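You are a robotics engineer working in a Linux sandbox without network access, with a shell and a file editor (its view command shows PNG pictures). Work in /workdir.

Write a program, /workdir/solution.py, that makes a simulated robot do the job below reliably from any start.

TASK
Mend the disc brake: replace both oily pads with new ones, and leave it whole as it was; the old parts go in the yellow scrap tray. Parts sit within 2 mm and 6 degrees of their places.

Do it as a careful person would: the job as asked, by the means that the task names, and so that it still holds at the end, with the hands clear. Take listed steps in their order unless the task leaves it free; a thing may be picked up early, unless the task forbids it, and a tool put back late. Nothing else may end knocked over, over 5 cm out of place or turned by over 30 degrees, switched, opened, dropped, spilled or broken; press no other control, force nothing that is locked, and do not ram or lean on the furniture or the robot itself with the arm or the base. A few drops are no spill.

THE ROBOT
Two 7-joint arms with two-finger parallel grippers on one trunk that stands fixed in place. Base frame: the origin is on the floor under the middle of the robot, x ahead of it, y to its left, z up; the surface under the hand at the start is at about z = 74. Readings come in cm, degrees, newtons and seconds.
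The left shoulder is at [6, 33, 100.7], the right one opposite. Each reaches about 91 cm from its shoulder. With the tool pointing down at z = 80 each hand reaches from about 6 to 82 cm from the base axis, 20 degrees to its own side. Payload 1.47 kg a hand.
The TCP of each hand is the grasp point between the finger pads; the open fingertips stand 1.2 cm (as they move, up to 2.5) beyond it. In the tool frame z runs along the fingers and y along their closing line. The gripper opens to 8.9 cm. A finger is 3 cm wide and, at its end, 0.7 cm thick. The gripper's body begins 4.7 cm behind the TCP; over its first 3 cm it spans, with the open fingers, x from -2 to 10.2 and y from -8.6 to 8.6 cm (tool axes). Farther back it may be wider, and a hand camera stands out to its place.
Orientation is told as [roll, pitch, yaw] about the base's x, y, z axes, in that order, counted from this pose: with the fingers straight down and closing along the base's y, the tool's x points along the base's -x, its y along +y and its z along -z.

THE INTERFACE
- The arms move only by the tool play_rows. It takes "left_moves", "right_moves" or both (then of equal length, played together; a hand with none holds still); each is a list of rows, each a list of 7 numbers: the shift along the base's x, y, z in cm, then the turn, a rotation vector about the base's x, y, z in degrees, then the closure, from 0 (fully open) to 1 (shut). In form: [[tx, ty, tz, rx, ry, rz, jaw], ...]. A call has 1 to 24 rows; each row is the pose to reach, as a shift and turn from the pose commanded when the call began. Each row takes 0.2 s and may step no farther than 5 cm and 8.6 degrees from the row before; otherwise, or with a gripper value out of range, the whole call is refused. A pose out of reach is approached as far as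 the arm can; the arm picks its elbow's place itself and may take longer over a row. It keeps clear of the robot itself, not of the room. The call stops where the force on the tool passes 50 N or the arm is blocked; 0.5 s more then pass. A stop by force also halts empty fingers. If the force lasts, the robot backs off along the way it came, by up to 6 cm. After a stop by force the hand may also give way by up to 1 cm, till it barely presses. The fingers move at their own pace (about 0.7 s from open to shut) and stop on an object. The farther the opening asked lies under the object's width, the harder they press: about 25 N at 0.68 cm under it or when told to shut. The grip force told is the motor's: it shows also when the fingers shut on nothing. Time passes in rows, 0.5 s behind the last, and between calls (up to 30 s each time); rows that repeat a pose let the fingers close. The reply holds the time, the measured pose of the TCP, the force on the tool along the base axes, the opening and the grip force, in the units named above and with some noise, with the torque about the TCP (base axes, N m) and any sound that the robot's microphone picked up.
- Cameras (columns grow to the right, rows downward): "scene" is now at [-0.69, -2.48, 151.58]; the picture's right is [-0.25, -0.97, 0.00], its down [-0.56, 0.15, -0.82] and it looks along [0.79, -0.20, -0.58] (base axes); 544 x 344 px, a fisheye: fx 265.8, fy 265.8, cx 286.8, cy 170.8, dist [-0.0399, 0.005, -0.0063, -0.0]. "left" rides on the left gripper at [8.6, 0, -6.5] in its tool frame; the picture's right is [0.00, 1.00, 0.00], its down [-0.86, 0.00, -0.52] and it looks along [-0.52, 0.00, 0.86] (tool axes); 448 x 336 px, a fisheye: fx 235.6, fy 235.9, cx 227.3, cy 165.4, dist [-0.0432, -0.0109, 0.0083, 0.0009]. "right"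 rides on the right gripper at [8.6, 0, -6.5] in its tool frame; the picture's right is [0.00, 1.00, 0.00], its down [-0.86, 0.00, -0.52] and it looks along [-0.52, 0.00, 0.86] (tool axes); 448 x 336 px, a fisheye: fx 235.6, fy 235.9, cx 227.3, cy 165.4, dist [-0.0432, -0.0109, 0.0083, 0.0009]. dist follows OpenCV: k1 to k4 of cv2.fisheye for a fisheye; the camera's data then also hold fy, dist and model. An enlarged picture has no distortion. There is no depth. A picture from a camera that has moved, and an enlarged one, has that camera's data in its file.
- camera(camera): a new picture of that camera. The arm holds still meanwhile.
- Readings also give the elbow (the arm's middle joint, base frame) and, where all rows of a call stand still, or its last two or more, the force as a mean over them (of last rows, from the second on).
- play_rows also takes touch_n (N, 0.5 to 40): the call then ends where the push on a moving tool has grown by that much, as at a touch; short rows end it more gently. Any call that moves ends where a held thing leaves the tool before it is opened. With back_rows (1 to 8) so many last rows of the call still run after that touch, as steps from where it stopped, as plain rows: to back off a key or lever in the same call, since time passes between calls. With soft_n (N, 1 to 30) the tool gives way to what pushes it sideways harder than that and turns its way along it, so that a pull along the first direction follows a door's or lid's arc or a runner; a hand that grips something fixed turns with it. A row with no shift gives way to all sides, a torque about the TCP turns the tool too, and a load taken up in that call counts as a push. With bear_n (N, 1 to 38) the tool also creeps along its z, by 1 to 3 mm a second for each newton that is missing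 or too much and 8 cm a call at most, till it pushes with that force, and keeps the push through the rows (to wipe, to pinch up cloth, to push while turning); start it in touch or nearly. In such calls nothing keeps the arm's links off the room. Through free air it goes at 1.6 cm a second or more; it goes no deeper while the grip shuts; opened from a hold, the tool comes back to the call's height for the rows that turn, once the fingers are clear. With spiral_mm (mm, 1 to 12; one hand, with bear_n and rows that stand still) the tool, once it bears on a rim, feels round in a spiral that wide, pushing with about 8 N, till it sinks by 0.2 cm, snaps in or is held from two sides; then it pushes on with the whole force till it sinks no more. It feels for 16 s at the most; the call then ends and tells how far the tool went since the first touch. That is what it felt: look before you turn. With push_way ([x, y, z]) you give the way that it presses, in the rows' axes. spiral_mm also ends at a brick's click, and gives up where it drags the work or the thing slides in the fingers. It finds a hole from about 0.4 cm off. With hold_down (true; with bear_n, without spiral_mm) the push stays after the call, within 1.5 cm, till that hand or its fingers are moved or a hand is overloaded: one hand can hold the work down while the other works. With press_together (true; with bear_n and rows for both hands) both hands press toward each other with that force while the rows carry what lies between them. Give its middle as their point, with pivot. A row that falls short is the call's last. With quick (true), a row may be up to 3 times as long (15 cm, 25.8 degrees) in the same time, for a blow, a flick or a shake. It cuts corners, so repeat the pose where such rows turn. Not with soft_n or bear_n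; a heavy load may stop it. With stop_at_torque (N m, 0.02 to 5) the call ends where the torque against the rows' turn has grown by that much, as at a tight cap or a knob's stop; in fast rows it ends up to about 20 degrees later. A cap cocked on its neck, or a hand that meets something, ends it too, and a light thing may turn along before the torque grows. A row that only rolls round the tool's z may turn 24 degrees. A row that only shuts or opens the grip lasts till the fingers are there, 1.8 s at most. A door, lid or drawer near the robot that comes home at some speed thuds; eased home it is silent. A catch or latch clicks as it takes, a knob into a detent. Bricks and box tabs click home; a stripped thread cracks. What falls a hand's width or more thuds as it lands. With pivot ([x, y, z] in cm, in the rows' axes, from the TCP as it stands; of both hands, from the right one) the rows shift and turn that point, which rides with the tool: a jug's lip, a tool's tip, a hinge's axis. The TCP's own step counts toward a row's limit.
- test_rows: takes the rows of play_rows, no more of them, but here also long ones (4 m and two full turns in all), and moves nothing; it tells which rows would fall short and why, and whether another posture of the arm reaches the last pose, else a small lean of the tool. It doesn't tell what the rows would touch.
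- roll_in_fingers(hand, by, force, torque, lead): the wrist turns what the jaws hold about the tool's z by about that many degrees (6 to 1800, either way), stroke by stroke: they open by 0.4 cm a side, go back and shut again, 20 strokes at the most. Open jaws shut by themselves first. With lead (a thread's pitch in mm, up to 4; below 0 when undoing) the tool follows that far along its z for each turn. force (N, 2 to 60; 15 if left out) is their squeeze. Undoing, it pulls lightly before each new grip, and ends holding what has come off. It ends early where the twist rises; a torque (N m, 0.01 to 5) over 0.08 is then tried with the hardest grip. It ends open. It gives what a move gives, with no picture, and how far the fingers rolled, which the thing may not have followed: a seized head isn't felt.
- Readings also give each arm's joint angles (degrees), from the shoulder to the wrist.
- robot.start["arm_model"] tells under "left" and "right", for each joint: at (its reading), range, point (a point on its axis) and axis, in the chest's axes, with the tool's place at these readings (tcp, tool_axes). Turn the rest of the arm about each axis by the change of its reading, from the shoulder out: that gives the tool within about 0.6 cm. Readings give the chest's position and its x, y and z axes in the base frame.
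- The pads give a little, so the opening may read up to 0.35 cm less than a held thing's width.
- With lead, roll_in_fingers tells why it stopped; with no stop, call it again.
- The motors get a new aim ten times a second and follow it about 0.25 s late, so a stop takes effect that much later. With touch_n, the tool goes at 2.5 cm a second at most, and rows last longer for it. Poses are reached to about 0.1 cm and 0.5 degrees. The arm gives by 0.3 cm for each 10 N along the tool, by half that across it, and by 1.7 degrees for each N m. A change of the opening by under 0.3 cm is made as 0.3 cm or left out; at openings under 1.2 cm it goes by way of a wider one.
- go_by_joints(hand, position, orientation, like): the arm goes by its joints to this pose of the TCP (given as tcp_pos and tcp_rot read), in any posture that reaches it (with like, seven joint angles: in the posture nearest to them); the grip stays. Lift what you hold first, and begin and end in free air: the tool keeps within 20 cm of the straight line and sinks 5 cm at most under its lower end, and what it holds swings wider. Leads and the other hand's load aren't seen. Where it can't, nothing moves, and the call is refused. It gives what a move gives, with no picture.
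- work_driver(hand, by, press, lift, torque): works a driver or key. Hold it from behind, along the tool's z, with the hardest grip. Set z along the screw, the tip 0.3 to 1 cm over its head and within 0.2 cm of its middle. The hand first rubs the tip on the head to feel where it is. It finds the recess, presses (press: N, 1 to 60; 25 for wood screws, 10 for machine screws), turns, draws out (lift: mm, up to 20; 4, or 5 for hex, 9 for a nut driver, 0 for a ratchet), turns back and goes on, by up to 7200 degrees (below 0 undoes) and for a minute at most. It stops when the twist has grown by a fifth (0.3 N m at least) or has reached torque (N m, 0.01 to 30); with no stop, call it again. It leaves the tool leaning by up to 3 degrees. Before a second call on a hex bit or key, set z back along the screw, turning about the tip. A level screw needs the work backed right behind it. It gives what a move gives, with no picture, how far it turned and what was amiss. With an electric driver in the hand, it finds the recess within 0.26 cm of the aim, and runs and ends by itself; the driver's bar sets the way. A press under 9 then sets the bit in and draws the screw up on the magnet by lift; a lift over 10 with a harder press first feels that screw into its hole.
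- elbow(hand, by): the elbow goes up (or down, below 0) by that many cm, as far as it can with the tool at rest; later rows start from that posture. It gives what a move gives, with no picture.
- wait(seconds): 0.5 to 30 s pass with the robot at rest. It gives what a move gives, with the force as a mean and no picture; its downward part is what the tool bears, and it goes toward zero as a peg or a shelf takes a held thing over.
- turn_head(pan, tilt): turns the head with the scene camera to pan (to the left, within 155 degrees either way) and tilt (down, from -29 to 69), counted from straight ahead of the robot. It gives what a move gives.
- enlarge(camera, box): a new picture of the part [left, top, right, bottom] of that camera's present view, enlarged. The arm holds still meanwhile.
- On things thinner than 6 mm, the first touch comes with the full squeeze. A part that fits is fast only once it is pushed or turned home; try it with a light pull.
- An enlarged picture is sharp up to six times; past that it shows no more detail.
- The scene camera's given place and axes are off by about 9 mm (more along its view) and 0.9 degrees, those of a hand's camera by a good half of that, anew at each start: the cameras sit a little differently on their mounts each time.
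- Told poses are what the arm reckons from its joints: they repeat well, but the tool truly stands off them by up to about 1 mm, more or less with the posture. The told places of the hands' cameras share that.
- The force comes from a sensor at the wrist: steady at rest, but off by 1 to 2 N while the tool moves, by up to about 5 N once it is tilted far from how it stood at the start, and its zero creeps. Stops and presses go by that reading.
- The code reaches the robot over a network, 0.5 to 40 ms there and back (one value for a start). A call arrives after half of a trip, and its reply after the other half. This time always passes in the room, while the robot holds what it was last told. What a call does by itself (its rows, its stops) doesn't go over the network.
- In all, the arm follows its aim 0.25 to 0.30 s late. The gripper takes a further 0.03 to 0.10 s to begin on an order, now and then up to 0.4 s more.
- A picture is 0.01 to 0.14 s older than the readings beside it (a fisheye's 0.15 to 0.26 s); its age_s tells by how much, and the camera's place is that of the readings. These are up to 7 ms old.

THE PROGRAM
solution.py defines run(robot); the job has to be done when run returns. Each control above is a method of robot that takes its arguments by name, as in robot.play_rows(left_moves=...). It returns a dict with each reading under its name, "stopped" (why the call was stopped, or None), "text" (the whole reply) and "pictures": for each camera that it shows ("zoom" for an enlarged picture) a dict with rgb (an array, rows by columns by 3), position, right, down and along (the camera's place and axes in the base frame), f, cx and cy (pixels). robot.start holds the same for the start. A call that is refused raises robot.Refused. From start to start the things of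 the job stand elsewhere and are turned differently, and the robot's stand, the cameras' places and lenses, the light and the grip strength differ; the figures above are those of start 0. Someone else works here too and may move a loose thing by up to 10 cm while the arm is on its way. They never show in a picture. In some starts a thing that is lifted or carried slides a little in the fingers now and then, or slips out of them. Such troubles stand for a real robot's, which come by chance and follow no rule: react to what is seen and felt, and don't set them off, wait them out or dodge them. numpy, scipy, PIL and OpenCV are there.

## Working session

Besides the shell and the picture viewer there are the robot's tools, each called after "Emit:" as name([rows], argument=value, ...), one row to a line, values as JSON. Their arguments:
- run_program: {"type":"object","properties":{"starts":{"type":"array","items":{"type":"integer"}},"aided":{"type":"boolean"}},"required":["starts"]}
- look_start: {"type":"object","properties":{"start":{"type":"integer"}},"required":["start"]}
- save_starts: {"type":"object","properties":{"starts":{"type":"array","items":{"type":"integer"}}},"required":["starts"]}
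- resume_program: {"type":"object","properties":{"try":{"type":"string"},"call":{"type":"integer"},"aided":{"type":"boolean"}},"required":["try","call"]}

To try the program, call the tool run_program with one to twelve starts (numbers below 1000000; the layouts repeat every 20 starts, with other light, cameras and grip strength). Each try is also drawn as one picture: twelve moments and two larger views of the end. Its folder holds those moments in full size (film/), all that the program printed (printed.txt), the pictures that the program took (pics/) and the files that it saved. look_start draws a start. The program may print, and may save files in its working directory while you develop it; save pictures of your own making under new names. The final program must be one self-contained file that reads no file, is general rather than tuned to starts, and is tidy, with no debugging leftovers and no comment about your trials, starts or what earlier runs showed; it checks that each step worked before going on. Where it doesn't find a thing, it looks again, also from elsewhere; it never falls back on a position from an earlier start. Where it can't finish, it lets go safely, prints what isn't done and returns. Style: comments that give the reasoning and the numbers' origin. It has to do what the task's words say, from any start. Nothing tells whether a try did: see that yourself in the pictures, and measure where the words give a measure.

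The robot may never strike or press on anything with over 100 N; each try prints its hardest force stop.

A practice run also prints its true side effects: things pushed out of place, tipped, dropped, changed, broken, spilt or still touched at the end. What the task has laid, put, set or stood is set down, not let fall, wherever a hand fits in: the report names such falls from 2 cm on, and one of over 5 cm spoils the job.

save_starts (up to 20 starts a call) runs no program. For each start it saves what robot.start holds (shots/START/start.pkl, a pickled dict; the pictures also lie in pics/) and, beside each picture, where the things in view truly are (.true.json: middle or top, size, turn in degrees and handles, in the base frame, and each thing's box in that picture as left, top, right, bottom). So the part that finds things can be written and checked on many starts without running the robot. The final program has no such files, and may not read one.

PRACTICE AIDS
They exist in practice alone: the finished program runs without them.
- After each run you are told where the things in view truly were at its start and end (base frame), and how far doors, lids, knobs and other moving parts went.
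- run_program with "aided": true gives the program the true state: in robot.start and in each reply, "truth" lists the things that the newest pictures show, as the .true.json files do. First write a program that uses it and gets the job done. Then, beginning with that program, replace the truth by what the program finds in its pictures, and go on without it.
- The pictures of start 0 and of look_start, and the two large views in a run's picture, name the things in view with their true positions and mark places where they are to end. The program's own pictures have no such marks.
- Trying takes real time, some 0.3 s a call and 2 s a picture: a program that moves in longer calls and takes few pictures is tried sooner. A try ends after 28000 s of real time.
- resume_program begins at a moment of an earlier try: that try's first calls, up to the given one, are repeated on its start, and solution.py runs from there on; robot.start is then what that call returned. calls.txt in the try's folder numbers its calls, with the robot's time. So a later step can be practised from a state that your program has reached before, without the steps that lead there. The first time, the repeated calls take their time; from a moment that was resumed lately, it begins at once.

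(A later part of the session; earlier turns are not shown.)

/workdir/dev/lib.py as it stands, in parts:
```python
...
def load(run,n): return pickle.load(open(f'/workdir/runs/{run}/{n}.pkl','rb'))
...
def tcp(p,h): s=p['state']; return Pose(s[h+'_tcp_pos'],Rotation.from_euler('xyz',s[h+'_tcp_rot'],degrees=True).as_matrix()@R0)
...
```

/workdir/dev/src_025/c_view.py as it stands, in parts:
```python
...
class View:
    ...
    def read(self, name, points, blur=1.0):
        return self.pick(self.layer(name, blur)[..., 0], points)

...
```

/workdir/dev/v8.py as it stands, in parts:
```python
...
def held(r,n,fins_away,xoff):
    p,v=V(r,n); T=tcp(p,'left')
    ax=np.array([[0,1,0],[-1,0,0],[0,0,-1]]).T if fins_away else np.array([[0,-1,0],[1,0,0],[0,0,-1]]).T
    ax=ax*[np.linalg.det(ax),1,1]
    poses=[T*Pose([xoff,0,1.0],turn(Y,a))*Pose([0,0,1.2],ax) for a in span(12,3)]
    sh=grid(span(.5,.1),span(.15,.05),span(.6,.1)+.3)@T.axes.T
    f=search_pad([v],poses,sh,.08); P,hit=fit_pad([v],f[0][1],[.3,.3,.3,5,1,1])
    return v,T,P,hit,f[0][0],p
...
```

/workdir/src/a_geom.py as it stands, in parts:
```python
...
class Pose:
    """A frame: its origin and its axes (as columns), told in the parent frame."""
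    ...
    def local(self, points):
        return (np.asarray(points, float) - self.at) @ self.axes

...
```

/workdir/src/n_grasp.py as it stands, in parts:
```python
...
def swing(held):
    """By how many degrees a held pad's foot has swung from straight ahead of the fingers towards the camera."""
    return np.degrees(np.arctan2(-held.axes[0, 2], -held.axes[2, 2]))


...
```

```bash
cd /workdir; sed -n 371,736p src/p_job.py
```

```text
            pad, agreement = fit_pad([view], search_pad([view], poses, shifts, 0.08)[0][1], [0.3, 0.3, 0.3, 5, 0.5, 0.5])
            held = arm.pose.inverse() * pad
            note('held', held(PAD_HEAD), 'swing %.0f' % swing(held), rotvec(guess.axes.T @ held.axes), '%.2f' % agreement); check_pad(arm, pad)  #dev
            if agreement > 0.5:
                self.held = held
                return True
        return False

    def sight_seats(self):
        """The seats in which a pad is seen. Only its head stands clear of the caliper and the other pad."""
        arm, filled = self.pad_arm, set()
        arm.jaws(PAD_OPENING)
        self.sight_stand(arm, arm.stand.axes @ pointing(90))
        view = arm.look(arm.stand([0, 0, SEAT_Z + 1]), 3.5)
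        for side in (-1, 1):
            pose = arm.stand * seat(side)
            rough = search_pad([view], [pose], grid(*[span(0.2, 0.04)] * 3), 0.05, above=1.5)[0][1]
            pad, agreement = fit_pad([view], rough, [0.1, 0.1, 0.1, 3, 2, 2], above=1.5)
            off = pose.inverse() * pad
            # In an empty seat the slot's edges can pass for the head's, but then the red caliper shows at its ends.
            red = np.median(view.read("red", pad(grid([-1.9, -1.75, -1.6, 1.6, 1.75, 1.9], [0], [PAD_TOP - 0.05]))))
            note('seat', side, 'red %.2f' % red, off.at, rotvec(off.axes), '%.2f' % agreement)  #dev
            if agreement > 0.45 and red < 0.75 and np.linalg.norm(off(PAD_TOP * Z) - PAD_TOP * Z) < 0.4:
                filled.add(side)
        return filled

    def take_upright_pad(self, pad, grasp):
        """Grips the pad across its head and lifts it straight up; true if it came along."""
        arm = self.pad_arm
        goal = pad * grasp
        arm.move(goal.nudged([0, 0, -3.5, 0, 0, 0]), within=0.15)
        arm.move(goal, step=1.5, within=0.1)
        if not arm.grip(PAD_WIDTH - 0.35, PAD_WIDTH + 0.2):
            arm.jaws(PAD_OPENING)
            arm.move(goal.nudged([0, 0, -3.5, 0, 0, 0]))
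            return False
        self.held = grasp.inverse()
        arm.move(arm.pose.shifted(3.2 * Z), step=1.0)
        return True

    def take_seated_pad(self):
        """Takes an old pad out of the caliper; false if none is left there."""
        for _ in range(4):
            self.occupied |= self.sight_seats()          # one that slipped from the hand may have fallen back in
            if not self.occupied:
                return False
            side = min(self.occupied)
            self.occupied.remove(side)
            # The two heads are equally wide, so beside the other pad the fingers take this one with their edge.
            if self.take_upright_pad(self.pad_arm.stand * seat(side), pad_grasp(-side, 1.0 if self.occupied else 0.0)):
                return True
        raise Trouble("an old pad could not be gripped")

    def take_standing_pad(self):
        """Takes a new pad out of its block; false if none is seen standing.

        The one nearest to the brake goes first, so that the other is not under the hand's camera."""
        arm = self.pad_arm
        axes = arm.stand.axes @ pointing(90)
        for y in (14, 20):
            centre = arm.stand * Pose([0, y, 0])
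            arm.rise(arm.stand.at[2] + CLEAR)
            arm.travel(arm.with_eye_at(centre([0, -6, 27]), axes))
            view = arm.look(centre.at, 17)
            wood = np.nanmedian(view.read("warm", arm.stand(ring(8.6)), 2))
            spots = [spot for spot in find_spots(view, centre, 14)
                     if (abs(view.read("warm", spot + ring(3.2) - Z, 2) - wood) < 0.25).mean() > 0.7
                     and not any(np.linalg.norm(spot - block.at) < 2 for block in self.blocks[:len(self.occupied)])]
            note('spots', [arm.stand.local(spot).round(1).tolist() for spot in spots])  #dev
            self.standing = sorted(spots, key=lambda spot: np.linalg.norm(spot - arm.stand.at))
            while self.standing:
                spot = self.standing.pop(0)
                arm.move(Pose(spot + 13 * Z, axes))
                pad, agreement = find_standing_pad(arm.look(spot + 1.5 * Z, 4.8), spot, arm.stand)
                note('new pad', arm.stand.local(pad.at), '%.2f' % agreement); check_pad(arm, pad)  #dev
                if agreement > 0.55:
                    fins = 1 if pad.axes[:, 1] @ arm.stand.axes[:, 1] > 0 else -1
                    self.blocks.append(Pose(pad([0, -0.1, PAD_FOOT]), arm.stand.axes))
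                    if self.take_upright_pad(pad, pad_grasp(-fins, 1.0 if self.occupied else 0.0)):
                        return True
                    self.blocks.pop()
        return False

    # ------------------------------------------------------------------ pads that have slipped from the hand

    def obstacles(self):
        """What stands on the table, as boxes for clearance()."""
        stand = self.pad_arm.stand
        boxes = [(stand * Pose(top), half_x, half_y) for top, half_x, half_y in BRAKE_BOXES]
        boxes += [(stand * Pose([0, 0, BOARD - 0.9]), 99, 99),                    # the table
                  (stand * Pose([-2 * self.far, 0, BOARD]), 10.7, 22.7),
                  (stand * Pose([23 * self.far, 0, 8]), 9.5, 30),                 # the leaflet
                  (self.tray * Pose([0, 0, TRAY_FLOOR]), *TRAY.half)]
        boxes += [(self.tray * Pose(way * np.r_[TRAY.half, 0]), *np.maximum(abs(way[1::-1]) * TRAY.half, 0.15)) for way in (X, -X, Y, -Y)]
        boxes += [(stand * Pose([0, 0.62 * side, SEAT_Z + PAD_TOP]), 2.05, 0.25) for side in self.occupied]
        boxes += [(block * Pose([0, 0, 1.3]), 1.4, 0.8) for block in self.blocks]
        return boxes + [(Pose(spot + 3.75 * Z, stand.axes), 2.05, 0.8) for spot in self.standing]

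    def in_tray(self, points, margin=0.2):
        return (abs(self.tray.local(points))[:, :2] < TRAY.half + margin).all()

    def look_over_board(self, half):
        self.sight_stand(self.pad_arm, self.pad_arm.stand.axes @ pointing(90))
        return self.look_round(self.pad_arm, self.pad_arm.stand([0, 10 * half, 0]), WIDE_VIEWS, 16)

    def memorise_board(self):
        """Pictures to compare with, should a pad have to be sought."""
        self.pad_arm.jaws(PAD_OPENING)
        self.before = {half: self.look_over_board(half) for half in (1, -1)}

    def find_loose(self, kind):
        """A pad of that kind that lies or leans where it does not belong, or None."""
        arm, tried = self.pad_arm, []
        for half in (1, -1) if kind == "new" else (-1, 1):       # the blocks are on one half of the board, the tray on the other
            views = self.look_over_board(half)
            wood = np.nanmedian([view.pick(view.layer("any", 2), arm.stand(ring(9) - Z)) for view in views], axis=(0, 1))
            masks = [newly_there(view, before, arm.stand, wood) * (pad_coloured(view, kind, wood) if kind == "oily" else 1)
                     for view, before in zip(views, self.before[half])]
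            spots = [spot for spot in find_patches(views, masks, arm.stand, 1.8)
                     if not (kind == "oily" and self.in_tray(spot + ring(1.8))) and all(np.linalg.norm(spot - other) > 1.6 for other in tried)]
            for spot in spots[:3]:
                tried.append(spot)
                for places in NEAR_VIEWS:
                    pad, agreement = find_loose_pad(self.look_round(arm, spot, places, 6), spot, kind, wood)
                    note('>> loose', kind, arm.stand.local(pad(PAD_MIDDLE)), 'foot', -pad.axes[:, 2] @ arm.stand.axes, 'fins %.1f' % pad.axes[2, 1], '%.2f' % agreement); check_pad(arm, pad)  #dev
                    if agreement > 0.54:
                        break
                scrapped = kind == "oily" and self.in_tray(pad(grid([-1.6, 1.6], [0], [PAD_FOOT, PAD_TOP])))
                in_caliper = in_box(arm.stand.local(pad(PAD_MIDDLE)), [(-2.4, -1.8, 0), (2.4, 1.8, 6.3)])
                if agreement > 0.54 and not scrapped and not in_caliper:
                    return pad
        return None

    def choose_grasp(self, arm, thing, holds, merit):
        """The reachable grasp with the most merit(bite, hold, the thing's pose in the hand): its hold and the tool's pose."""
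        plans = [(merit(bite, hold, tool.inverse() * thing), hold, tool)
                 for bite, hold, tool in plan_grasps(thing, holds, self.obstacles()) if bite > 0.15]
        for worth, hold, tool in sorted(plans, key=lambda plan: -plan[0]):
            if worth > -5 and arm.reaches(tool):
                note('>> plan', hold, 'worth %.2f swing %.0f' % (worth, swing(tool.inverse() * thing)), 'at', tool.local(thing(HOLDS[hold][2] / 2 + HOLDS[hold][3] / 2)), 'z', tool.axes[:, 2], 'x', tool.axes[:, 0])  #dev
                return hold, tool
        raise Trouble(f"no grasp is open to the part that lies at {thing.at.round(1)}")

    def take(self, arm, thing, hold, goal):
        """Comes down on a loose thing and lifts it; gives its pose in the hand, or None if it did not come along."""
        opening, width = HOLDS[hold][0], np.linalg.norm(HOLDS[hold][1])
        arm.jaws(opening)
        self.fly(arm, goal)
        above = arm.lower(goal)
        note('>> lowered to %.2f' % above, arm.force)  #dev
        held = arm.pose.inverse() * thing
        if above < 0.9:
            arm.jaws(width - 0.6)    # not shut at once: fingers that sweep over the bare board can jam on it
        if width - 0.4 < arm.width < opening - 0.4 and arm.grip(width - 0.45, opening):
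            arm.shift(Z, step=0.3)
        else:
            held = None
            arm.jaws(opening)
        arm.rise(arm.stand.at[2] + CLEAR)
        return held

    def take_loose_pad(self, kind):
        """Picks up a pad that has been dropped or laid aside; false if none is seen."""
        arm, failed = self.pad_arm, []

        def merit(bite, hold, held):
            # A new pad that can't be straightened from this grasp has to be laid down and taken again.
            detour = kind == "new" and not (hold == "head" and STRAIGHTENS[0] < swing(held) < STRAIGHTENS[1])
            hard_to_see = abs(swing(held)) > 112 or hold == "ends"
            return min(bite, 0.3 + 0.2 * bite) - 0.25 * detour - 0.1 * hard_to_see - 0.2 * failed.count(hold)

        for _ in range(5):
            arm.jaws(PAD_OPENING)
            pad = self.find_loose(kind)
            if pad is None:
                return False
            pad = pad.shifted(np.clip(-clearance(pad(PAD_POINTS), self.obstacles(), -0.3), 0, 0.4) * Z)      # its height is the least sure
            hold, goal = self.choose_grasp(arm, pad, ["head", "body", "ends"], merit)
            self.held = self.take(arm, pad, hold, goal)
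            if self.held:
                return True
            failed.append(hold)
        raise Trouble(f"the loose {kind} pad could not be gripped")

    def straighten(self):
        """Swings the held pad to hang straight ahead of the fingers, by its foot against the side of an empty block.

        The pad turns between the fingers at about 2 N. The block's side is 0.8 cm from its middle and 1.3 cm high."""
        arm, block = self.pad_arm, self.blocks[-1]
        way = -np.sign(swing(self.held))                 # along Y: the way the foot points
        axes = pointing(90, np.clip(-swing(self.held) - 15 * way, -15, 60))

        def foot_at(y, z):
            return block * placed(axes, self.held(PAD_FOOT * Z), [0, y * way, z])

        self.fly(arm, foot_at(-1.7, 3.5))
        arm.move(foot_at(-1.7, 3.5))
        self.sight_held_pad()
        arm.move(foot_at(-1.7, 0.55), step=1, within=0.15)
        arm.towards(foot_at(-0.6, 0.55), step=0.3, touch_n=12)
        head = arm.pose(self.held(PAD_HEAD))
        arm.shift(block([0, -0.9 * way, 0.55 + PAD_HEAD[2] - PAD_FOOT]) - head, rotvec(block.axes @ pointing(90) @ arm.pose.axes.T),
                  step=0.3, pivot=(head - arm.pose.at).tolist(), touch_n=12)
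        note('>> pivoted', arm.force, arm.width, block.local(arm.pose(self.held(PAD_HEAD))))  #dev
        self.held = Pose(self.held(PAD_HEAD), turn(Y, -swing(self.held)) @ self.held.axes) * Pose(-PAD_HEAD)
        arm.shift(block.axes @ [0, -0.6 * way, 3], step=1)
        self.sight_held_pad()

    # ------------------------------------------------------------------ putting pads where they belong

    def lay_down(self, place):
        """Lays the held pad on the level surface at that pose, along its Y and as flat as the hand allows."""
        arm = self.pad_arm

        def tool(pitch):
            pose = placed(pointing(90, pitch), self.held(PAD_MIDDLE), np.zeros(3))
            return place * pose.shifted(-pose(np.r_[hand_points(arm.width), self.held(PAD_POINTS)])[:, 2].min() * Z)

        def merit(pitch):
            flatness = abs(pointing(90, pitch)[2] @ self.held.axes[:, 1])
            return flatness + 0.004 * pitch + arm.reaches(tool(pitch).shifted(10 * Z))     # pitched, the pad lands before the fingers

        pitch = max((-15, 0, 15, 30, 45), key=merit)
        self.fly(arm, tool(pitch))
        arm.move(tool(pitch).shifted(2.5 * Z))
        self.sight_held_pad()
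        above = arm.lower(tool(pitch))
        note('laid from %.2f' % above, pitch)  #dev
        if above > 1.5:
            raise Trouble("there is no room to lay a pad down")
        arm.jaws(arm.width + 0.65)
        arm.move(arm.pose.shifted(9 * Z))
        arm.jaws(PAD_OPENING)

    def lay_aside(self):
        """On the bare front of the board, where the hand has room on all sides to take it again."""
        yaw = 90 * self.far * (1 if swing(self.held) > -22 else -1)
        self.lay_down(self.pad_arm.stand * upright(-(FRONT - 1) * self.far, 14, BOARD, yaw))

    def sight_tray(self):
        """Measures the tray; gives the area that dark parts cover in either half of it, in square cm."""
        arm = self.pad_arm
        self.over(arm, self.tray.at, arm.stand.axes @ pointing(90))
        self.tray = self.sight(arm, TRAY, Pose(np.r_[self.tray.at[:2], arm.stand.at[2] + TRAY_RIM], self.tray.axes))
        if self.tray.axes[:, 1] @ arm.stand.axes[:, 1] < 0:
            self.tray = self.tray * upright(0, 0, 0, 180)
        floor = grid(span(3.6, 0.1), span(4.9, 0.1), [TRAY_FLOOR + 0.2])
        blue = arm.look(self.tray.at, 7.5).read("blue", self.tray(floor))
        dark = blue > 0.55 * np.nanpercentile(blue, 20)
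        note('tray', self.tray.at, np.array([0.01 * dark[floor[:, 1] * half > 0].sum() for half in (-1, 1)]))  #dev
        return [0.01 * dark[floor[:, 1] * half > 0].sum() for half in (-1, 1)]

    def scrap_old_pads(self):
        self.memorise_board()
        covered, astray = 0.0, False         # square cm of the tray's floor; whether a pad may lie where it does not belong
        for _ in range(10):
            gain = 11                        # a whole pad covers 13.5
            with contextlib.suppress(Dropped):
                if not (astray and self.take_loose_pad("oily")) and not self.take_seated_pad():
                    if covered < 17:
                        print("Not sure that both old pads are in the tray: only one can be made out there.")
                    return
                near, far = self.sight_tray()
                covered = near + far
                # Pads that hang straight go end to end, and sink by 0.7 cm towards the brake when they are let go.
                y = 0 if abs(swing(self.held)) > 15 else 1.8 if near > far + 3 else -2.8
                self.lay_down(self.tray * Pose([0, y, TRAY_FLOOR]))
                gain = 4                     # it may lie partly on the other
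            before, covered = covered, sum(self.sight_tray())
            astray = covered < before + gain
        raise Trouble("the old pads keep slipping from the hand")

    def insert_pad(self):
        """Lowers the held pad into the free seat that needs the least turning of the hand."""
        arm = self.pad_arm
        side = 1 if (pointing(90) @ self.held.axes)[1, 1] > 0 else -1
        side = -side if side in self.occupied else side

        def tool(**place):
            return arm.stand * seat(side, **place) * self.held.inverse()

        x, y = 0.0, SLOT_Y[0]
        for attempt in range(1, 9):
            self.sight_stand(arm, tool().axes)
            self.sight_held_pad()
            # The foot comes down between the lugs near the middle, where it has 0.3 cm to spare
            # on either side, and only then moves out to pass between the disc and the piston.
            arm.move(tool(y=0.25, lift=5.8))
            self.sight_held_pad()
            arm.move(tool(y=0.25, lift=4.0), within=0.15)
            arm.move(tool(y=0.25, lift=3.2), step=0.5, within=0.15)
            torque, force = arm.torque, arm.force
            lift = arm.creep(-Z, tool(x=x, y=y, lift=-0.3).at, limit=4.5) - 0.3
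            note('pad stopped at %.2f' % lift, arm.force - force, arm.torque - torque)  #dev
            if lift < 1.4:           # past every edge; where the fingers meet the other pad, it slides the rest of the way
                arm.jaws(PAD_OPENING)
                return
            push, torque = (arm.force - force) @ arm.stand.axes, (arm.torque - torque) @ arm.stand.axes
            if lift > 1.87:
                # On the caliper's top: the slot is only 0.1 cm wider than the pad. The torque tells which corner rests.
                x -= 0.06 * np.sign(-self.held(PAD_FOOT * Z)[2] * push[0] - torque[1])
            else:
                y = SLOT_Y[attempt % 3]
            arm.shift(3 * Z, step=1)
        raise Trouble("a new pad would not go into its slot")

    def fit_new_pad(self):
        self.memorise_board()
        for attempt in range(10):
            with contextlib.suppress(Dropped):
                if not (attempt and self.take_loose_pad("new") or self.take_standing_pad() or self.take_loose_pad("new")):
                    raise Trouble("no new pad is to be seen")
                by_head = self.sight_held_pad() and held_by_head(self.held)
                for _ in range(2):
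                    if by_head and self.blocks and abs(swing(self.held)) > 8 and STRAIGHTENS[0] - 8 < swing(self.held) < STRAIGHTENS[1] + 8:
                        self.straighten()
                if by_head and abs(swing(self.held)) < 15:
                    self.insert_pad()
                else:
                    self.lay_aside()
            filled = self.sight_seats() - self.occupied
            self.occupied |= filled
            if filled:
                return
        raise Trouble("a new pad could not be brought into its seat")

    # ------------------------------------------------------------------ the end

    def lay_pin_aside(self):
        arm = self.pin_arm
        arm.shift(-4 * arm.stand.axes[:, 1] * (arm.stand.local(arm.pose.at)[1] > -10), step=0.5)       # out of its holes first
        place = arm.stand * Pose([-FRONT * self.far, -14, BOARD + 3], pointing(-90, 20))
        self.fly(arm, place)
        arm.lower(place)
        arm.jaws(2.4)

    def retire(self):
        """Sets down what the hands still hold, and lifts them clear of everything."""
        for arm, set_down in ((self.pad_arm, self.lay_aside), (self.pin_arm, self.lay_pin_aside)):
            with contextlib.suppress(Trouble, self.robot.Refused):
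                if arm.load:
                    set_down()
            with contextlib.suppress(Trouble, self.robot.Refused):
                if not arm.load and arm.closure == 1:
                    arm.jaws(arm.width + 1)
                arm.rise(TABLE + 20)


def run(robot):
    job = Job(robot)
    steps = [("find the brake", job.survey),
             ("draw the pin", job.draw_pin),
             ("scrap the old pads", job.scrap_old_pads),
             ("fit the first new pad", job.fit_new_pad),
             ("fit the second new pad", job.fit_new_pad),
             ("put the pin back", job.return_pin),
             ("press the pin home", job.press_pin)]
    try:
        while steps:
            note('==', steps[0][0])  #dev
            steps[0][1]()
            steps.pop(0)
    except (Trouble, robot.Refused) as why:
        note(traceback.format_exc())  #dev
        print(f"Stopped because {why}. Not done: {'; '.join(name for name, _ in steps)}.")
    job.retire()
```

```bash
cd /workdir; cat dev/wrap.py dev/inject.py dev/sum.py dev/x4.py; ls dev runs | head -150
```

```text
# ---------------------------------------------------------------- dev harness
import os, pickle, traceback, time as _time
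np.set_printoptions(suppress=True, linewidth=200, precision=2)
_D = dict(n=0, t=0, truth=[], log=None)
def note(*a):
    if _D['log'] is None: _D['log'] = open('log.txt', 'w', buffering=1)
    print('%3d %5.1f' % (_D['n'], _D['t']), *a, file=_D['log'])
def _things(name): return [t for t in _D['truth'] if t['name'] in name]
def check_stand(arm):
    c = _things(('brake caliper',))
    if c:
        arm.err = (arm.stand.at - c[0]['centre'] + [0, 0, 2.85])
        note('   stand err', arm.name, arm.err, 'yaw %.1f (%.0f)' % (np.degrees(np.arctan2(arm.stand.axes[1, 0], arm.stand.axes[0, 0])), c[0]['yaw']), c[0]['centre'])
def check_pad(arm, pad):
    c = _things(('oily pad', 'new silver pad')); m = pad([0, .07, -.445])
    if c:
        t = min(c, key=lambda t: np.linalg.norm(t['centre'] - m)); note('   pad err', m - t['centre'], 'rel', m - t['centre'] - arm.err, t['name'], t['tilt'], t['yaw'])
def check_pin(arm, pin):
    c = _things(('pad pin',))
    if c: note('   pin err', pin([0, 1.785, 0]) - (np.array(c[0]['centre']) - _things(('brake caliper',))[0]['centre'] + [0, 0, 2.85]), c[0]['tilt'], c[0]['yaw'])
def check_loose_pin(arm, pin):
    c = _things(('pad pin',))
    if c: note('   pin err', pin([0, 1.785, 0]) - c[0]['centre'] - arm.err, c[0]['tilt'], c[0]['yaw'])
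_look = Arm.look
def _look2(self, *a):
    v = _look(self, *a); v.file = os.path.abspath('p%03d.pkl' % _D['n']); v.n = _D['n']; return v
Arm.look = _look2
_call = Arm.call
def _call2(self, *a, **k):
    try: return _call(self, *a, **k)
    except Dropped: note('>> dropped', self.name, self.stand.local(self.pose.at)); raise
Arm.call = _call2
def _pack(v): return ('P', v.at, v.axes) if isinstance(v, Pose) else [_pack(x) for x in v] if isinstance(v, list) else v
def _unpack(v): return Pose(v[1], v[2]) if isinstance(v, tuple) and isinstance(v[0], str) else [_unpack(x) for x in v] if isinstance(v, list) else v
class _Robot:
    def __init__(self, robot): self._r = robot; self.start = robot.start; self.Refused = robot.Refused; self.state = dict(robot.start); _D['states'] = open('states.pkl', 'wb'); pickle.dump(dict(robot.start), open('start.pkl', 'wb'))
    def __getattr__(self, name):
        def call(**kw):
            r = getattr(self._r, name)(**kw); _D['n'] += 1; _D['t'] = r.get('time_s', _D['t']); self.state.update(r)
            if 'truth' in r: _D['truth'] = r['truth']
            ex = [x for x in r['text'].split('\n') if x.startswith('heard') or 'out of reach' in x]
            if r['stopped'] or ex: note('   !', name, (r['stopped'] or '')[:150], ex)
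            if name == 'enlarge':
                z = dict(r['pictures']['zoom']); z.update(hand=kw['camera'], truth=r.get('truth', []), state={k: v for k, v in self.state.items() if k.startswith(('left_', 'right_'))})
                arm = [a for a in _D['job'].arms if a.name == kw['camera']]
                if arm: z.update(mount=arm[0].mount, stand=arm[0].stand and (arm[0].stand.at, arm[0].stand.axes))
                pickle.dump(z, open('p%03d.pkl' % _D['n'], 'wb'))
            j = _D['job']; pk = lambda d: {k: _pack(v) for k, v in d.items() if k not in ('robot', 'arms', 'pad_arm', 'pin_arm', 'reading', 'lens', 'before')}
            if j.before and j.before is not _D.get('saved'): _D['saved'] = j.before; pickle.dump({h: [dict(rgb=v.rgb.astype(np.uint8), f=v.focal, cx=v.centre[0], cy=v.centre[1], position=v.camera.at, right=v.camera.axes[:, 0], down=v.camera.axes[:, 1], along=v.camera.axes[:, 2]) for v in vs] for h, vs in j.before.items()}, open('before%04d.pkl' % _D['n'], 'wb'))
            pickle.dump((_D['n'], pk(vars(j)), [pk(vars(a)) for a in j.arms]), _D['states']); _D['states'].flush()
            return r
        return call
_init = Job.__init__
def _init2(self, robot): _D['job'] = self; _init(self, robot)
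Job.__init__ = _init2
_run = run
def run(robot):
    t = _time.process_time(); _run(_Robot(robot)); note('end; cpu %.0f' % (_time.process_time() - t))

def resume(robot, run, n):
    first = pickle.load(open(f'/workdir/runs/{run}/start.pkl', 'rb')); now = robot.start
    R = _Robot(robot); R.start = first; pickle.dump(first, open('start.pkl', 'wb')); job = Job(R); _D['n'] = n; _D['truth'] = now.get('truth', [])
    f = open(f'/workdir/runs/{run}/states.pkl', 'rb')
    while True:
        k, js, arms = pickle.load(f)
        if k == n: break
    up = lambda d: {k: _unpack(v) for k, v in d.items()}
    vars(job).update(up(js))
    for a, d in zip(job.arms, arms): vars(a).update(up(d)); a.reading = {**first, **now}; a.err = getattr(a, 'err', np.zeros(3))
    import glob; bs = [b for b in sorted(glob.glob(f'/workdir/runs/{run}/before*.pkl')) if int('0' + b.split('before')[1][:-4]) <= n + 1]
    if bs: job.before = {h: [View(p) for p in ps] for h, ps in pickle.load(open(bs[-1], 'rb')).items()}
    return job

# dev only: lets go of a carried thing at a random point of its way
import random, zlib
PLAN = dict(old=0.5, new=0.6, pin=0.7)
_get = _Robot.__getattr__
def _inject(self, name):
    plain = _get(self, name)
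    if name != 'play_rows': return plain
    def call(**kw):
        I = _D.setdefault('inj', dict(rnd=random.Random(zlib.crc32(self._r.start['pictures']['left']['rgb'].tobytes()) + SALT), left=None, right=None, n={}))
        key = [k for k in kw if k.endswith('_moves')][0]; job = _D['job']; arm = [a for a in job.arms if a.name == key[:-6]][0]
        if not arm.load: I[arm.name] = None; return plain(**kw)
        kind = 'pin' if arm is job.pin_arm else 'new' if job.blocks else 'old'
        if I[arm.name] is None:
            n = I['n'][kind] = I['n'].get(kind, 0) + 1
            I[arm.name] = I['rnd'].uniform(*REACH[kind]) if I['rnd'].random() < PLAN[kind] * 0.6 ** (n - 1) else 1e9
        rows = np.array(kw[key]); path = np.linalg.norm(rows[:, :3], axis=1)
        if len(kw) > 1 or path[-1] < max(I[arm.name], 1.5): I[arm.name] -= path[-1]; return plain(**kw)
        k = min(int(np.argmax(path >= I[arm.name])), len(rows) - 2); I[arm.name] = None
        rows = rows[:k + 2]; rows[k:, 6] = 1 - (arm.load + 0.9) / FULL_OPENING
        note('>> INJECT', kind)
        plain(**{key: rows.tolist()}); return plain(**{key: [[0, 0, 0, 0, 0, 0, 1.0]] * 2})
    return call
_Robot.__getattr__ = _inject
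REACH = dict(old=(1, 32), new=(1, 28), pin=(5, 70)); SALT = 1
import sys,glob,re
for r in sorted(glob.glob('/workdir/runs/%s_*'%sys.argv[1]),key=lambda r:int(r.split('start')[-1])):
    L=open(r+'/log.txt').read().splitlines()
    g=lambda p:[m.group(1) for l in L for m in [re.search(p,l)] if m]
    print(r.split('/')[-1],'cal',g(r'calibrated.*\] (\d\.\d\d)'),'head',g(r'head out (\S+)'),'pad',g(r'pad stopped at (\S+)'),'seat',g(r'seat .*\] (\S+)$'),'new',g(r'new pad .*\] (\S+)$'),'held',min(g(r' held .*\] (\S+)$') or ['']),'pin',g(r'pin miss.*\] (\d\.\d\d)'),'tip',g(r'tip reached (\S+)'),L[-1][:40])
    for l in L:
        if ('!' in l and 'heard: pop' not in l and 'heard: snap' not in l) or 'Trouble:' in l or 'Dropped:' in l or 'Error' in l or 'skipped' in l or '>>' in l: print('     ',l[:190])

def run(robot):
    job = resume(robot, '026_start12', 539); arm = job.pad_arm
    arm.look(arm.pose([0,0,2.5]), 4)
    for w in (4.4, 3.9, 3.6):
        try: arm.jaws(w)
        except Trouble as e: print(e)
        arm.look(arm.pose([0,0,2.5]), 4)
        print(w, arm.width, arm.reading['left_grasp_force'], arm.force, arm.pose.at, [(t['centre'], t['tilt'], t['yaw']) for t in _things(('new silver pad',))])
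dev:
base.py
build.py
cal.py
d_plate_old.py
drops.py
e1.py
e2.py
e3.py
e4.py
e5.py
e6.py
e7.py
e8.py
e9.py
e_pad_old.py
ik.py
ik2.py
inject.py
k1.py
lib.py
loose0.pkl
loose1.pkl
mont.py
mounts.pkl
pads.pkl
sh.py
show.py
solution_v1.py
src_025
sum.py
t1.py
t2.py
t3.py
v1.py
v10.py
v11.py
v12.py
v13.py
v14.py
v15.py
v16.py
v17.py
v18.py
v19.py
v2.py
v20.py
v21.py
v3.py
v4.py
v5.py
v6.py
v7.py
v8.py
v9.py
w.py
wrap.py
x1.py
x2.py
x3.py
x4.py

runs:
002_start1
003_start0
004_start0
005_start0
006_start0
007_start0
008_start0
009_start1
009_start11
009_start12
009_start13
009_start17
009_start2
009_start26
009_start3
009_start4
009_start47
009_start5
009_start9
010_start0
011_start11
011_start17
012_start11
012_start17
013_start11
013_start17
014_start11
014_start17
014_start31
014_start51
015_start20
015_start21
015_start23
015_start24
015_start28
015_start29
015_start32
015_start33
015_start34
015_start35
015_start37
015_start39
016_start11
016_start20
016_start21
016_start23
017_start0
018_start0
019_start0
020_start0
020_start3
021_start12
021_start13
021_start3
021_start6
021_start7
021_start8
022_start0
022_start1
022_start12
022_start13
022_start2
022_start21
022_start3
022_start4
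022_start5
022_start9
023_start10
023_start12
024_start0
024_start12
024_start3
024_start5
025_start0
025_start12
025_start3
025_start5
026_start0
026_start12
026_start3
026_start5
027_start12
028_start12
029_start1
029_start12
029_start2
029_start7
```

```bash
cd /workdir; grep -n "" runs/029_start2/log.txt | sed -n '/INJECT new/,$p' | grep -v "creep\|stand err\|brake stand score" | cut -c1-220 | head -120
```

```text
118:279 286.2 >> INJECT new
119:280 287.2    ! play_rows  ['heard: thud']
120:281 288.5 >> dropped left [-0.08 11.25 15.49]
123:288 294.1 seat -1 red 0.05 [-0.01 -0.02  0.16] [-1.85 -0.29  0.26] 0.70
124:288 294.1 seat 1 red 1.44 [ 0.18 -0.09 -0.21] [ 4.06 -1.07 -0.8 ] 0.48
127:300 304.4 patches [([0.0, 15.5, 0.0], 0.65)]
128:306 309.5 loose fits [0.71, 0.71, 0.72, 0.48, 0.51, 0.51, 0.53]
129:306 309.5 >> loose new [-0.04 15.57  0.28] foot [ 0.06 -0.87 -0.49] fins -0.9 0.72
130:306 309.5    pad err [ 0.18 -0.01  0.11] rel [-0.03  0.11  0.07] new silver pad 63 -90.0
131:306 309.5 >> plan head worth 0.50 swing -61 at [0.   0.   1.48] z [ 0.03  0.   -1.  ] x [-0.04  1.    0.  ]
140:318 348.2 >> lowered to -0.59 [ 0.1 -0.1 -0.1]
141:320 350.8 grip left 4.19 [0.1 0.1 0.2]
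142:323 354.1 held [0.1  0.08 1.11] swing -65 [-3.65  0.08 -1.29] 0.80
143:323 354.1    pad err [ 0.13  0.07 -0.01] rel [-0.08  0.19 -0.04] new silver pad 64 -93.0
144:328 363.8 held [ 0.13 -0.15  1.24] swing -48 [16.38  0.29 -0.22] 0.67
145:328 363.8    pad err [ 0.16 -0.61 -0.01] rel [-0.05 -0.49 -0.04] new silver pad 14 88.0
146:333 371.3 >> pivoted [-0.4 -3.   8.9] 4.16 [-0.01 -1.1   4.51]
147:335 372.8 held [ 0.66 -0.2   0.96] swing -15 [-14.69  -0.51   1.48] 0.39
148:335 372.8    pad err [ 0.21  0.24 -0.5 ] rel [-0.    0.36 -0.54] new silver pad 23 89.0
149:336 372.8 held [0.52 0.03 0.68] swing -50 [-50.02  -0.79   1.17] 0.63
150:336 372.8    pad err [0.01 1.31 0.35] rel [-0.2   1.43  0.31] new silver pad 23 89.0
151:340 379.2 held [ 1.06 -0.13  0.17] swing -50 [ 0.13 -0.53  0.67] 0.55
152:340 379.2    pad err [0.15 1.1  0.24] rel [-0.06  1.21  0.21] new silver pad 13 89.0
153:341 381.0    ! play_rows stopped in row 5 (left hand): the held thing left the tool; the commanded pose is now the measured one []
154:341 381.0 >> dropped left [-0.32 15.15  3.07]
157:348 388.3 seat -1 red 0.05 [-0.03 -0.06  0.16] [-2.51  0.38  0.21] 0.74
158:348 388.3 seat 1 red 1.46 [-0.12 -0.23 -0.19] [-1.08  0.41 -0.01] 0.51
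161:360 398.5 patches [([0.0, 14.5, 0.0], 0.64)]
162:366 403.6 loose fits [0.73, 0.58, 0.58, 0.66, 0.51, 0.59, 0.65]
163:366 403.6 >> loose new [-0.21 14.85  0.05] foot [ 0.   -0.95 -0.32] fins 0.9 0.73
164:366 403.6    pad err [0.12 0.   0.11] rel [-0.1   0.13  0.07] new silver pad 71 90.0
165:366 403.6 >> plan head worth 0.50 swing -71 at [0.   0.   1.48] z [-0.01 -0.   -1.  ] x [-0.  1.  0.]
174:378 438.9 >> lowered to -0.61 [-0.4 -0.1  0. ]
175:380 441.5 grip left 4.19 [-0.3  0.1  0. ]
176:383 445.0 held [-0.1   0.11  0.88] swing -72 [ 0.75 -1.47 -2.85] 0.81
177:383 445.0    pad err [0.09 0.03 0.15] rel [-0.13  0.16  0.1 ] new silver pad 71 81.0
178:387 454.5    ! play_rows stopped in row 4 (left hand): the held thing left the tool; the commanded pose is now the measured one ['heard: thud']
179:387 454.5 >> dropped left [-0.19 14.77  7.69]
182:394 462.1 seat -1 red 0.05 [-0.   -0.03  0.11] [-1.74 -0.17  0.31] 0.69
183:394 462.1 seat 1 red 1.44 [ 0.12 -0.23 -0.23] [-1.53  1.16  0.2 ] 0.47
186:406 472.4 patches [([0.0, 12.5, 0.0], 0.65), ([17.5, -4.5, 1.0], 0.11)]
187:412 477.4 loose fits [0.52, 0.49, 0.5, 0.5, 0.6, 0.78, 0.41]
188:412 477.4 >> loose new [-0.1  13.1   0.13] foot [ 0.07  0.93 -0.35] fins 0.9 0.78
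189:412 477.4    pad err [ 0.18 -0.07  0.09] rel [-0.01  0.02  0.04] new silver pad 69 -90.0
190:412 477.4 >> plan head worth 0.49 swing -85 at [0.   0.   1.48] z [-0.01 -0.26 -0.97] x [-0.08 -0.96  0.26]
200:425 509.9 >> lowered to -0.66 [-0.2  0.6  0.5]
201:427 512.6 grip left 4.16 [-1.   0.8  3.1]
202:430 516.1 held [-0.47 -0.17  1.47] swing -71 [-13.93   0.2   -0.04] 0.31
203:430 516.1    pad err [0.31 0.84 0.71] rel [0.12 0.94 0.67] new silver pad 28 -93.0
204:431 516.1 held [-0.21 -0.19  1.59] swing -48 [-36.64   0.1    0.42] 0.63
205:431 516.1    pad err [0.28 0.07 0.15] rel [0.1  0.16 0.11] new silver pad 28 -93.0
206:434 520.7 held [-0.21 -0.13  1.63] swing -43 [-4.45  0.85 -0.31] 0.76
207:434 520.7    pad err [0.16 0.01 0.01] rel [-0.02  0.11 -0.04] new silver pad 11 -90.0
208:437 525.7 >> pivoted [-0.8 -2.6 -0.8] 4.19 [-0.01 -0.76  4.76]
209:439 527.3 held [-0.29 -0.14  1.45] swing 5 [-4.72 -0.88 -0.48] 0.78
210:439 527.3    pad err [ 0.23 -0.1   0.04] rel [ 0.05 -0.01 -0.  ] new silver pad 5 -90.0
213:443 530.3 held [-0.27 -0.14  1.46] swing 4 [ 0.25 -0.09  0.04] 0.85
214:443 530.3    pad err [ 0.2  -0.09  0.03] rel [0.07 0.05 0.03] new silver pad 1 -90.0
215:445 531.9 held [-0.26 -0.16  1.45] swing 4 [ 0.09 -0.03 -0.04] 0.80
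216:445 531.9    pad err [ 0.26 -0.08  0.08] rel [0.13 0.06 0.08] new silver pad 1 -90.0
228:457 544.0 pad stopped at 1.56 [-1.5  1.7  6.1] [13.  2. -4.]
231:462 547.6 held [-0.27 -0.15  1.46] swing 4 [0.1  0.09 0.11] 0.83
232:462 547.6    pad err [ 0.24 -0.04  0.09] rel [0.06 0.05 0.06] new silver pad 1 -89.0
233:464 549.2 held [-0.24 -0.13  1.49] swing 4 [-0.12 -0.06 -0.12] 0.78
234:464 549.2    pad err [ 0.19 -0.03  0.07] rel [0.   0.06 0.05] new silver pad 1 -90.0
246:476 561.3 pad stopped at 1.53 [-1.5  2.1  5.9] [ 9. 15. -3.]
249:481 565.0 held [-0.26 -0.12  1.43] swing 4 [0.09 0.08 0.11] 0.85
250:481 565.0    pad err [ 0.19 -0.03  0.11] rel [-0.01  0.1   0.04] new silver pad 1 -90.0
251:483 566.5 held [-0.27 -0.11  1.48] swing 4 [-0.02 -0.09 -0.04] 0.80
252:483 566.5    pad err [ 0.14 -0.03  0.09] rel [-0.06  0.1   0.03] new silver pad 1 -90.0
265:496 579.6 pad stopped at 1.44 [-1.9  0.5  7. ] [-2. 10. -1.]
268:501 583.2 held [-0.23 -0.15  1.75] swing 2 [ 2.33  0.03 -0.18] 0.85
269:501 583.2    pad err [ 0.22 -0.03  0.08] rel [0.02 0.08 0.03] new silver pad 2 -90.0
270:503 584.8 held [-0.23 -0.12  1.74] swing 2 [ 0.08 -0.06 -0.08] 0.81
271:503 584.8    pad err [ 0.17 -0.11  0.09] rel [-0.03  0.01  0.04] new silver pad 1 -90.0
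285:517 598.8 pad stopped at 1.13 [-2.3  2.6  6.7] [10. 10. -1.]
288:525 606.3 seat -1 red 0.05 [-0.04  0.06 -0.02] [ 1.99  0.93 -0.31] 0.76
289:525 606.3 seat 1 red 0.06 [0.02 0.04 0.  ] [ 1.98 -1.41 -0.66] 0.70
290:525 606.3 == put the pin back
297:536 615.4 pin score 0.62 [0.72, 0.87]
298:536 615.4 pin miss [-0.08 -0.02  0.01] slant [ 0.07 -0.    0.29] 0.72
299:536 615.4    pin err [ 0.01  0.13 -0.06] 90 0.0
320:553 633.1 tip reached 0.61 [ 0.  -5.   1.3]
321:556 637.7 == press the pin home
324:562 643.4 head out 1.48 0.97
325:566 648.5    ! play_rows  ['heard: snap']
326:567 649.5 squeezed 4.88 [-1.6 -0.4  2.8]
329:572 653.3 head out -0.02 0.98
330:574 655.7 end; cpu 72
```

```bash
cd /workdir; cat dev/lib.py | head -40; cat dev/v21.py; grep -H " held " runs/02[2-9]_*/log.txt | awk '{for(i=1;i<=NF;i++) if($i=="swing") s=$(i+1); if (s>20||s<-20) print}' | wc -l
```

```text
import glob,pickle,sys,time
NOTES=[]
def note(*a): NOTES.append(' '.join(map(str,a)))
for f in sorted(glob.glob('/workdir/src/[a-h]_*.py')): exec(compile(open(f).read(),f,'exec'))
np.set_printoptions(suppress=True,linewidth=170,precision=3)
def load(run,n): return pickle.load(open(f'/workdir/runs/{run}/{n}.pkl','rb'))
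def truth(p,name): return [t for t in p['truth'] if t['name']==name]
RUNS=[r.split('/')[-1] for r in sorted(glob.glob('/workdir/runs/01[45]_*'))]
def yawof(p): return np.degrees(np.arctan2(p.axes[1,0],p.axes[0,0]))
def tile(ims,cols,name='/workdir/pics/m.png'):
    H=max(i.shape[0] for i in ims);W=max(i.shape[1] for i in ims)
    M=np.zeros((-(-len(ims)//cols)*H,cols*W,3),np.uint8)
    for k,i in enumerate(ims): M[k//cols*H:k//cols*H+i.shape[0],k%cols*W:k%cols*W+i.shape[1]]=i
    cv2.imwrite(name,M)
def draw(view,pts=None,hits=None,size=None,label='',gain=1.3):
    im=(255*(view.rgb[:,:,::-1]/255)**(1/gain)).astype(np.uint8).copy(); k=1 if size is None else size/im.shape[1]
    im=cv2.resize(im,None,fx=k,fy=k,interpolation=cv2.INTER_AREA if k<1 else cv2.INTER_CUBIC)
    if pts is not None:
        for i,u in enumerate(view.pixels(pts)): cv2.circle(im,tuple(np.int32(((u+.5)*k-.5)*16)),12,(0,255,0) if hits is None or hits[i] else (255,0,255),-1,cv2.LINE_AA,4)
    cv2.putText(im,label,(2,11),0,.4,(255,255,255),1); return im
M=pickle.load(open('/workdir/dev/mounts.pkl','rb')); R0=np.diag([-1.,1,-1])
def tcp(p,h): s=p['state']; return Pose(s[h+'_tcp_pos'],Rotation.from_euler('xyz',s[h+'_tcp_rot'],degrees=True).as_matrix()@R0)
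def V(r,n):
    p=load(r,n); return p,View(p,M[r,p['hand']][2] if p['hand']!='scene' else np.zeros(6))
def padpic(v,P,size=400,label='',above=-9): return draw(v,P(PAD_POINTS[pad_shows(v,P,above)]),None,size,label)
def PV(run,n):
    run=[r for r in sorted(glob.glob('/workdir/runs/'+run+'*'))][-1].split('/')[-1]
    p=load(run,'p%03d'%n); v=View(p,p.get('mount',np.zeros(6))); p['S']=Pose(*p['stand']) if p.get('stand') else None; return p,v
exec(open('/workdir/dev/lib.py').read())
ims=[]
for a in sys.argv[1:]:
    r,n,x,y,z=a.split(':'); n=int(n); P=[PV(r,k) for k in (n-4,n-2,n)]; S=P[0][0]['S']; views=[v for p,v in P]
    t=time.time(); pin,ag=find_loose_pin(views,S([float(x),float(y),float(z)])); c=truth(P[-1][0],'pad pin')
    print(S.local(pin.at),pin.axes[:,1],ag,c and (pin([0,1.785,0])-c[0]['centre'],c[0]['tilt'],c[0]['yaw']),time.time()-t)
    for v in views: ims.append(draw(v,np.r_[pin_edges(pin,v.camera.at)[0],[pin.at]],size=400))
tile(ims,3)
46
```

```bash
cd /workdir; cat > dev/h1.py <<'E'
exec(open('/workdir/dev/lib.py').read())
import re
for f in ('m_arm','n_grasp'): exec(compile(open(f'/workdir/src/{f}.py').read(),f,'exec'))
def cases(pat='02[4-9]_*',least=0):
    for r in sorted(glob.glob('/workdir/runs/'+pat)):
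        L=open(r+'/log.txt').read().splitlines(); ns=[int(l.split()[0]) for l in L if ' held [' in l]
        if not ns: continue
        S={}
        try:
            f=open(r+'/states.pkl','rb')
            while True:
                k,js,arms=pickle.load(f)
                if k in ns: S[k]=js,arms
        except Exception: pass
        for n in ns:
            if n not in S: continue
            p=pickle.load(open(r+'/p%03d.pkl'%n,'rb')); js,arms=S[n]
            if not p['truth'] or js['held'] is None: continue
            a=[a for a in arms if a['name']==p['hand']][0]
            g=Pose(*js['held'][1:]); T=tcp(p,p['hand'])
            c=[t for t in p['truth'] if 'pad' in t['name'] and 'pin' not in t['name'] and 'block' not in t['name']]
            if not c: continue
            t=min(c,key=lambda t:np.linalg.norm(t['centre']-T([0,0,2.5])))
            yield dict(run=r.split('/')[-1],n=n,p=p,guess=g,T=T,t=t,err=a.get('err',np.zeros(3)),second=n-1 in ns)
def judge(c,pad):
    return np.linalg.norm(pad([0,.07,-.445])-c['t']['centre']-c['err']), np.degrees(np.arccos(abs(pad.axes[2,2])))-min(c['t']['tilt'],180-c['t']['tilt'])
if __name__=='__main__':
    C=list(cases()); pickle.dump([{k:(v if not isinstance(v,Pose) else (v.at,v.axes)) for k,v in c.items()} for c in C],open('/workdir/dev/held.pkl','wb'))
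    print(len(C)); 
    for c in C:
        if abs(swing(c['guess']))>10: print(c['run'],c['n'],'%.0f'%swing(c['guess']),c['second'],c['t']['name'],c['T'].local(c['t']['centre']+c['err']))
E
python3 dev/h1.py
```

```text
Traceback (most recent call last):
  File "/workdir/dev/h1.py", line 28, in <module>
    C=list(cases()); pickle.dump([{k:(v if not isinstance(v,Pose) else (v.at,v.axes)) for k,v in c.items()} for c in C],open('/workdir/dev/held.pkl','wb'))
  File "/workdir/dev/h1.py", line 6, in cases
    L=open(r+'/log.txt').read().splitlines(); ns=[int(l.split()[0]) for l in L if ' held [' in l]
      ~~~~^^^^^^^^^^^^^^
FileNotFoundError: [Errno 2] No such file or directory: '/workdir/runs/028_start12/log.txt'
```

```bash
cd /workdir; sed -i "s|        L=open(r+'/log.txt')|        if not os.path.exists(r+'/log.txt'): continue\n        L=open(r+'/log.txt')|; s|^import re$|import re,os|" dev/h1.py; python3 dev/h1.py
```

```text
139
024_start0 165 95 False oily pad [-1.268  0.051  2.14 ]
024_start0 173 93 False oily pad [-1.324 -0.043  2.14 ]
024_start12 128 135 False oily pad [ 1.721 -0.121  0.601]
024_start12 130 135 False oily pad [ 1.691 -0.101  0.508]
024_start3 123 53 False oily pad [1.486 0.008 3.006]
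025_start12 233 -99 False new silver pad [-1.044  0.011  1.919]
025_start12 238 -97 False new silver pad [-0.892 -0.216  1.856]
025_start12 248 -97 False new silver pad [-0.925 -0.164  1.9  ]
025_start12 258 -93 False new silver pad [-1.033 -0.061  1.953]
025_start12 301 -95 False new silver pad [-1.783  0.062  2.011]
025_start12 340 -96 False new silver pad [-0.61   0.08   1.849]
025_start3 153 -53 False oily pad [-1.304  0.064  2.999]
025_start5 196 -78 False new silver pad [-2.026  0.167  2.553]
026_start0 331 -93 False new silver pad [ 1.056 -0.268  2.56 ]
026_start0 374 -85 False new silver pad [-1.642  0.043  2.192]
026_start0 379 -85 False new silver pad [-1.694 -0.03   2.167]
026_start0 512 54 False new silver pad [0.317 0.02  3.144]
026_start0 517 61 False new silver pad [ 0.497 -0.068  3.147]
026_start12 229 -80 False new silver pad [-1.915 -0.135  2.376]
026_start12 271 -95 False new silver pad [-1.752  0.092  2.03 ]
026_start12 315 95 False new silver pad [-0.86   0.071  2.971]
026_start12 316 95 True new silver pad [-0.86   0.071  2.971]
026_start12 399 160 False new silver pad [-0.177 -0.085  2.119]
026_start12 400 160 True new silver pad [-0.177 -0.085  2.119]
026_start12 403 -170 False new silver pad [-0.101 -0.115  2.126]
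026_start12 451 -95 False new silver pad [1.331 0.017 2.167]
026_start12 456 -94 False new silver pad [1.254 0.012 2.173]
026_start5 237 -95 False new silver pad [-1.831  0.033  2.246]
026_start5 242 -95 False new silver pad [-2.014  0.065  2.237]
029_start1 262 106 False new silver pad [-1.309  0.042  1.367]
029_start1 263 106 True new silver pad [-1.31   0.042  1.467]
029_start1 268 104 False new silver pad [-1.217 -0.057  1.406]
029_start1 401 -86 False new silver pad [-1.734 -0.004  2.145]
029_start1 406 -84 False new silver pad [-1.747 -0.169  2.04 ]
029_start2 323 -61 False new silver pad [-1.689  0.163  1.901]
029_start2 328 -65 False new silver pad [-1.454 -0.187  2.083]
029_start2 340 -50 False new silver pad [ 0.603 -0.178  2.252]
029_start2 383 -72 False new silver pad [-1.984  0.185  1.46 ]
029_start2 430 -85 False new silver pad [-1.456 -0.104  2.896]
029_start2 431 -85 True new silver pad [-1.456 -0.104  2.896]
029_start2 434 -48 False new silver pad [-1.385 -0.134  2.91 ]
```

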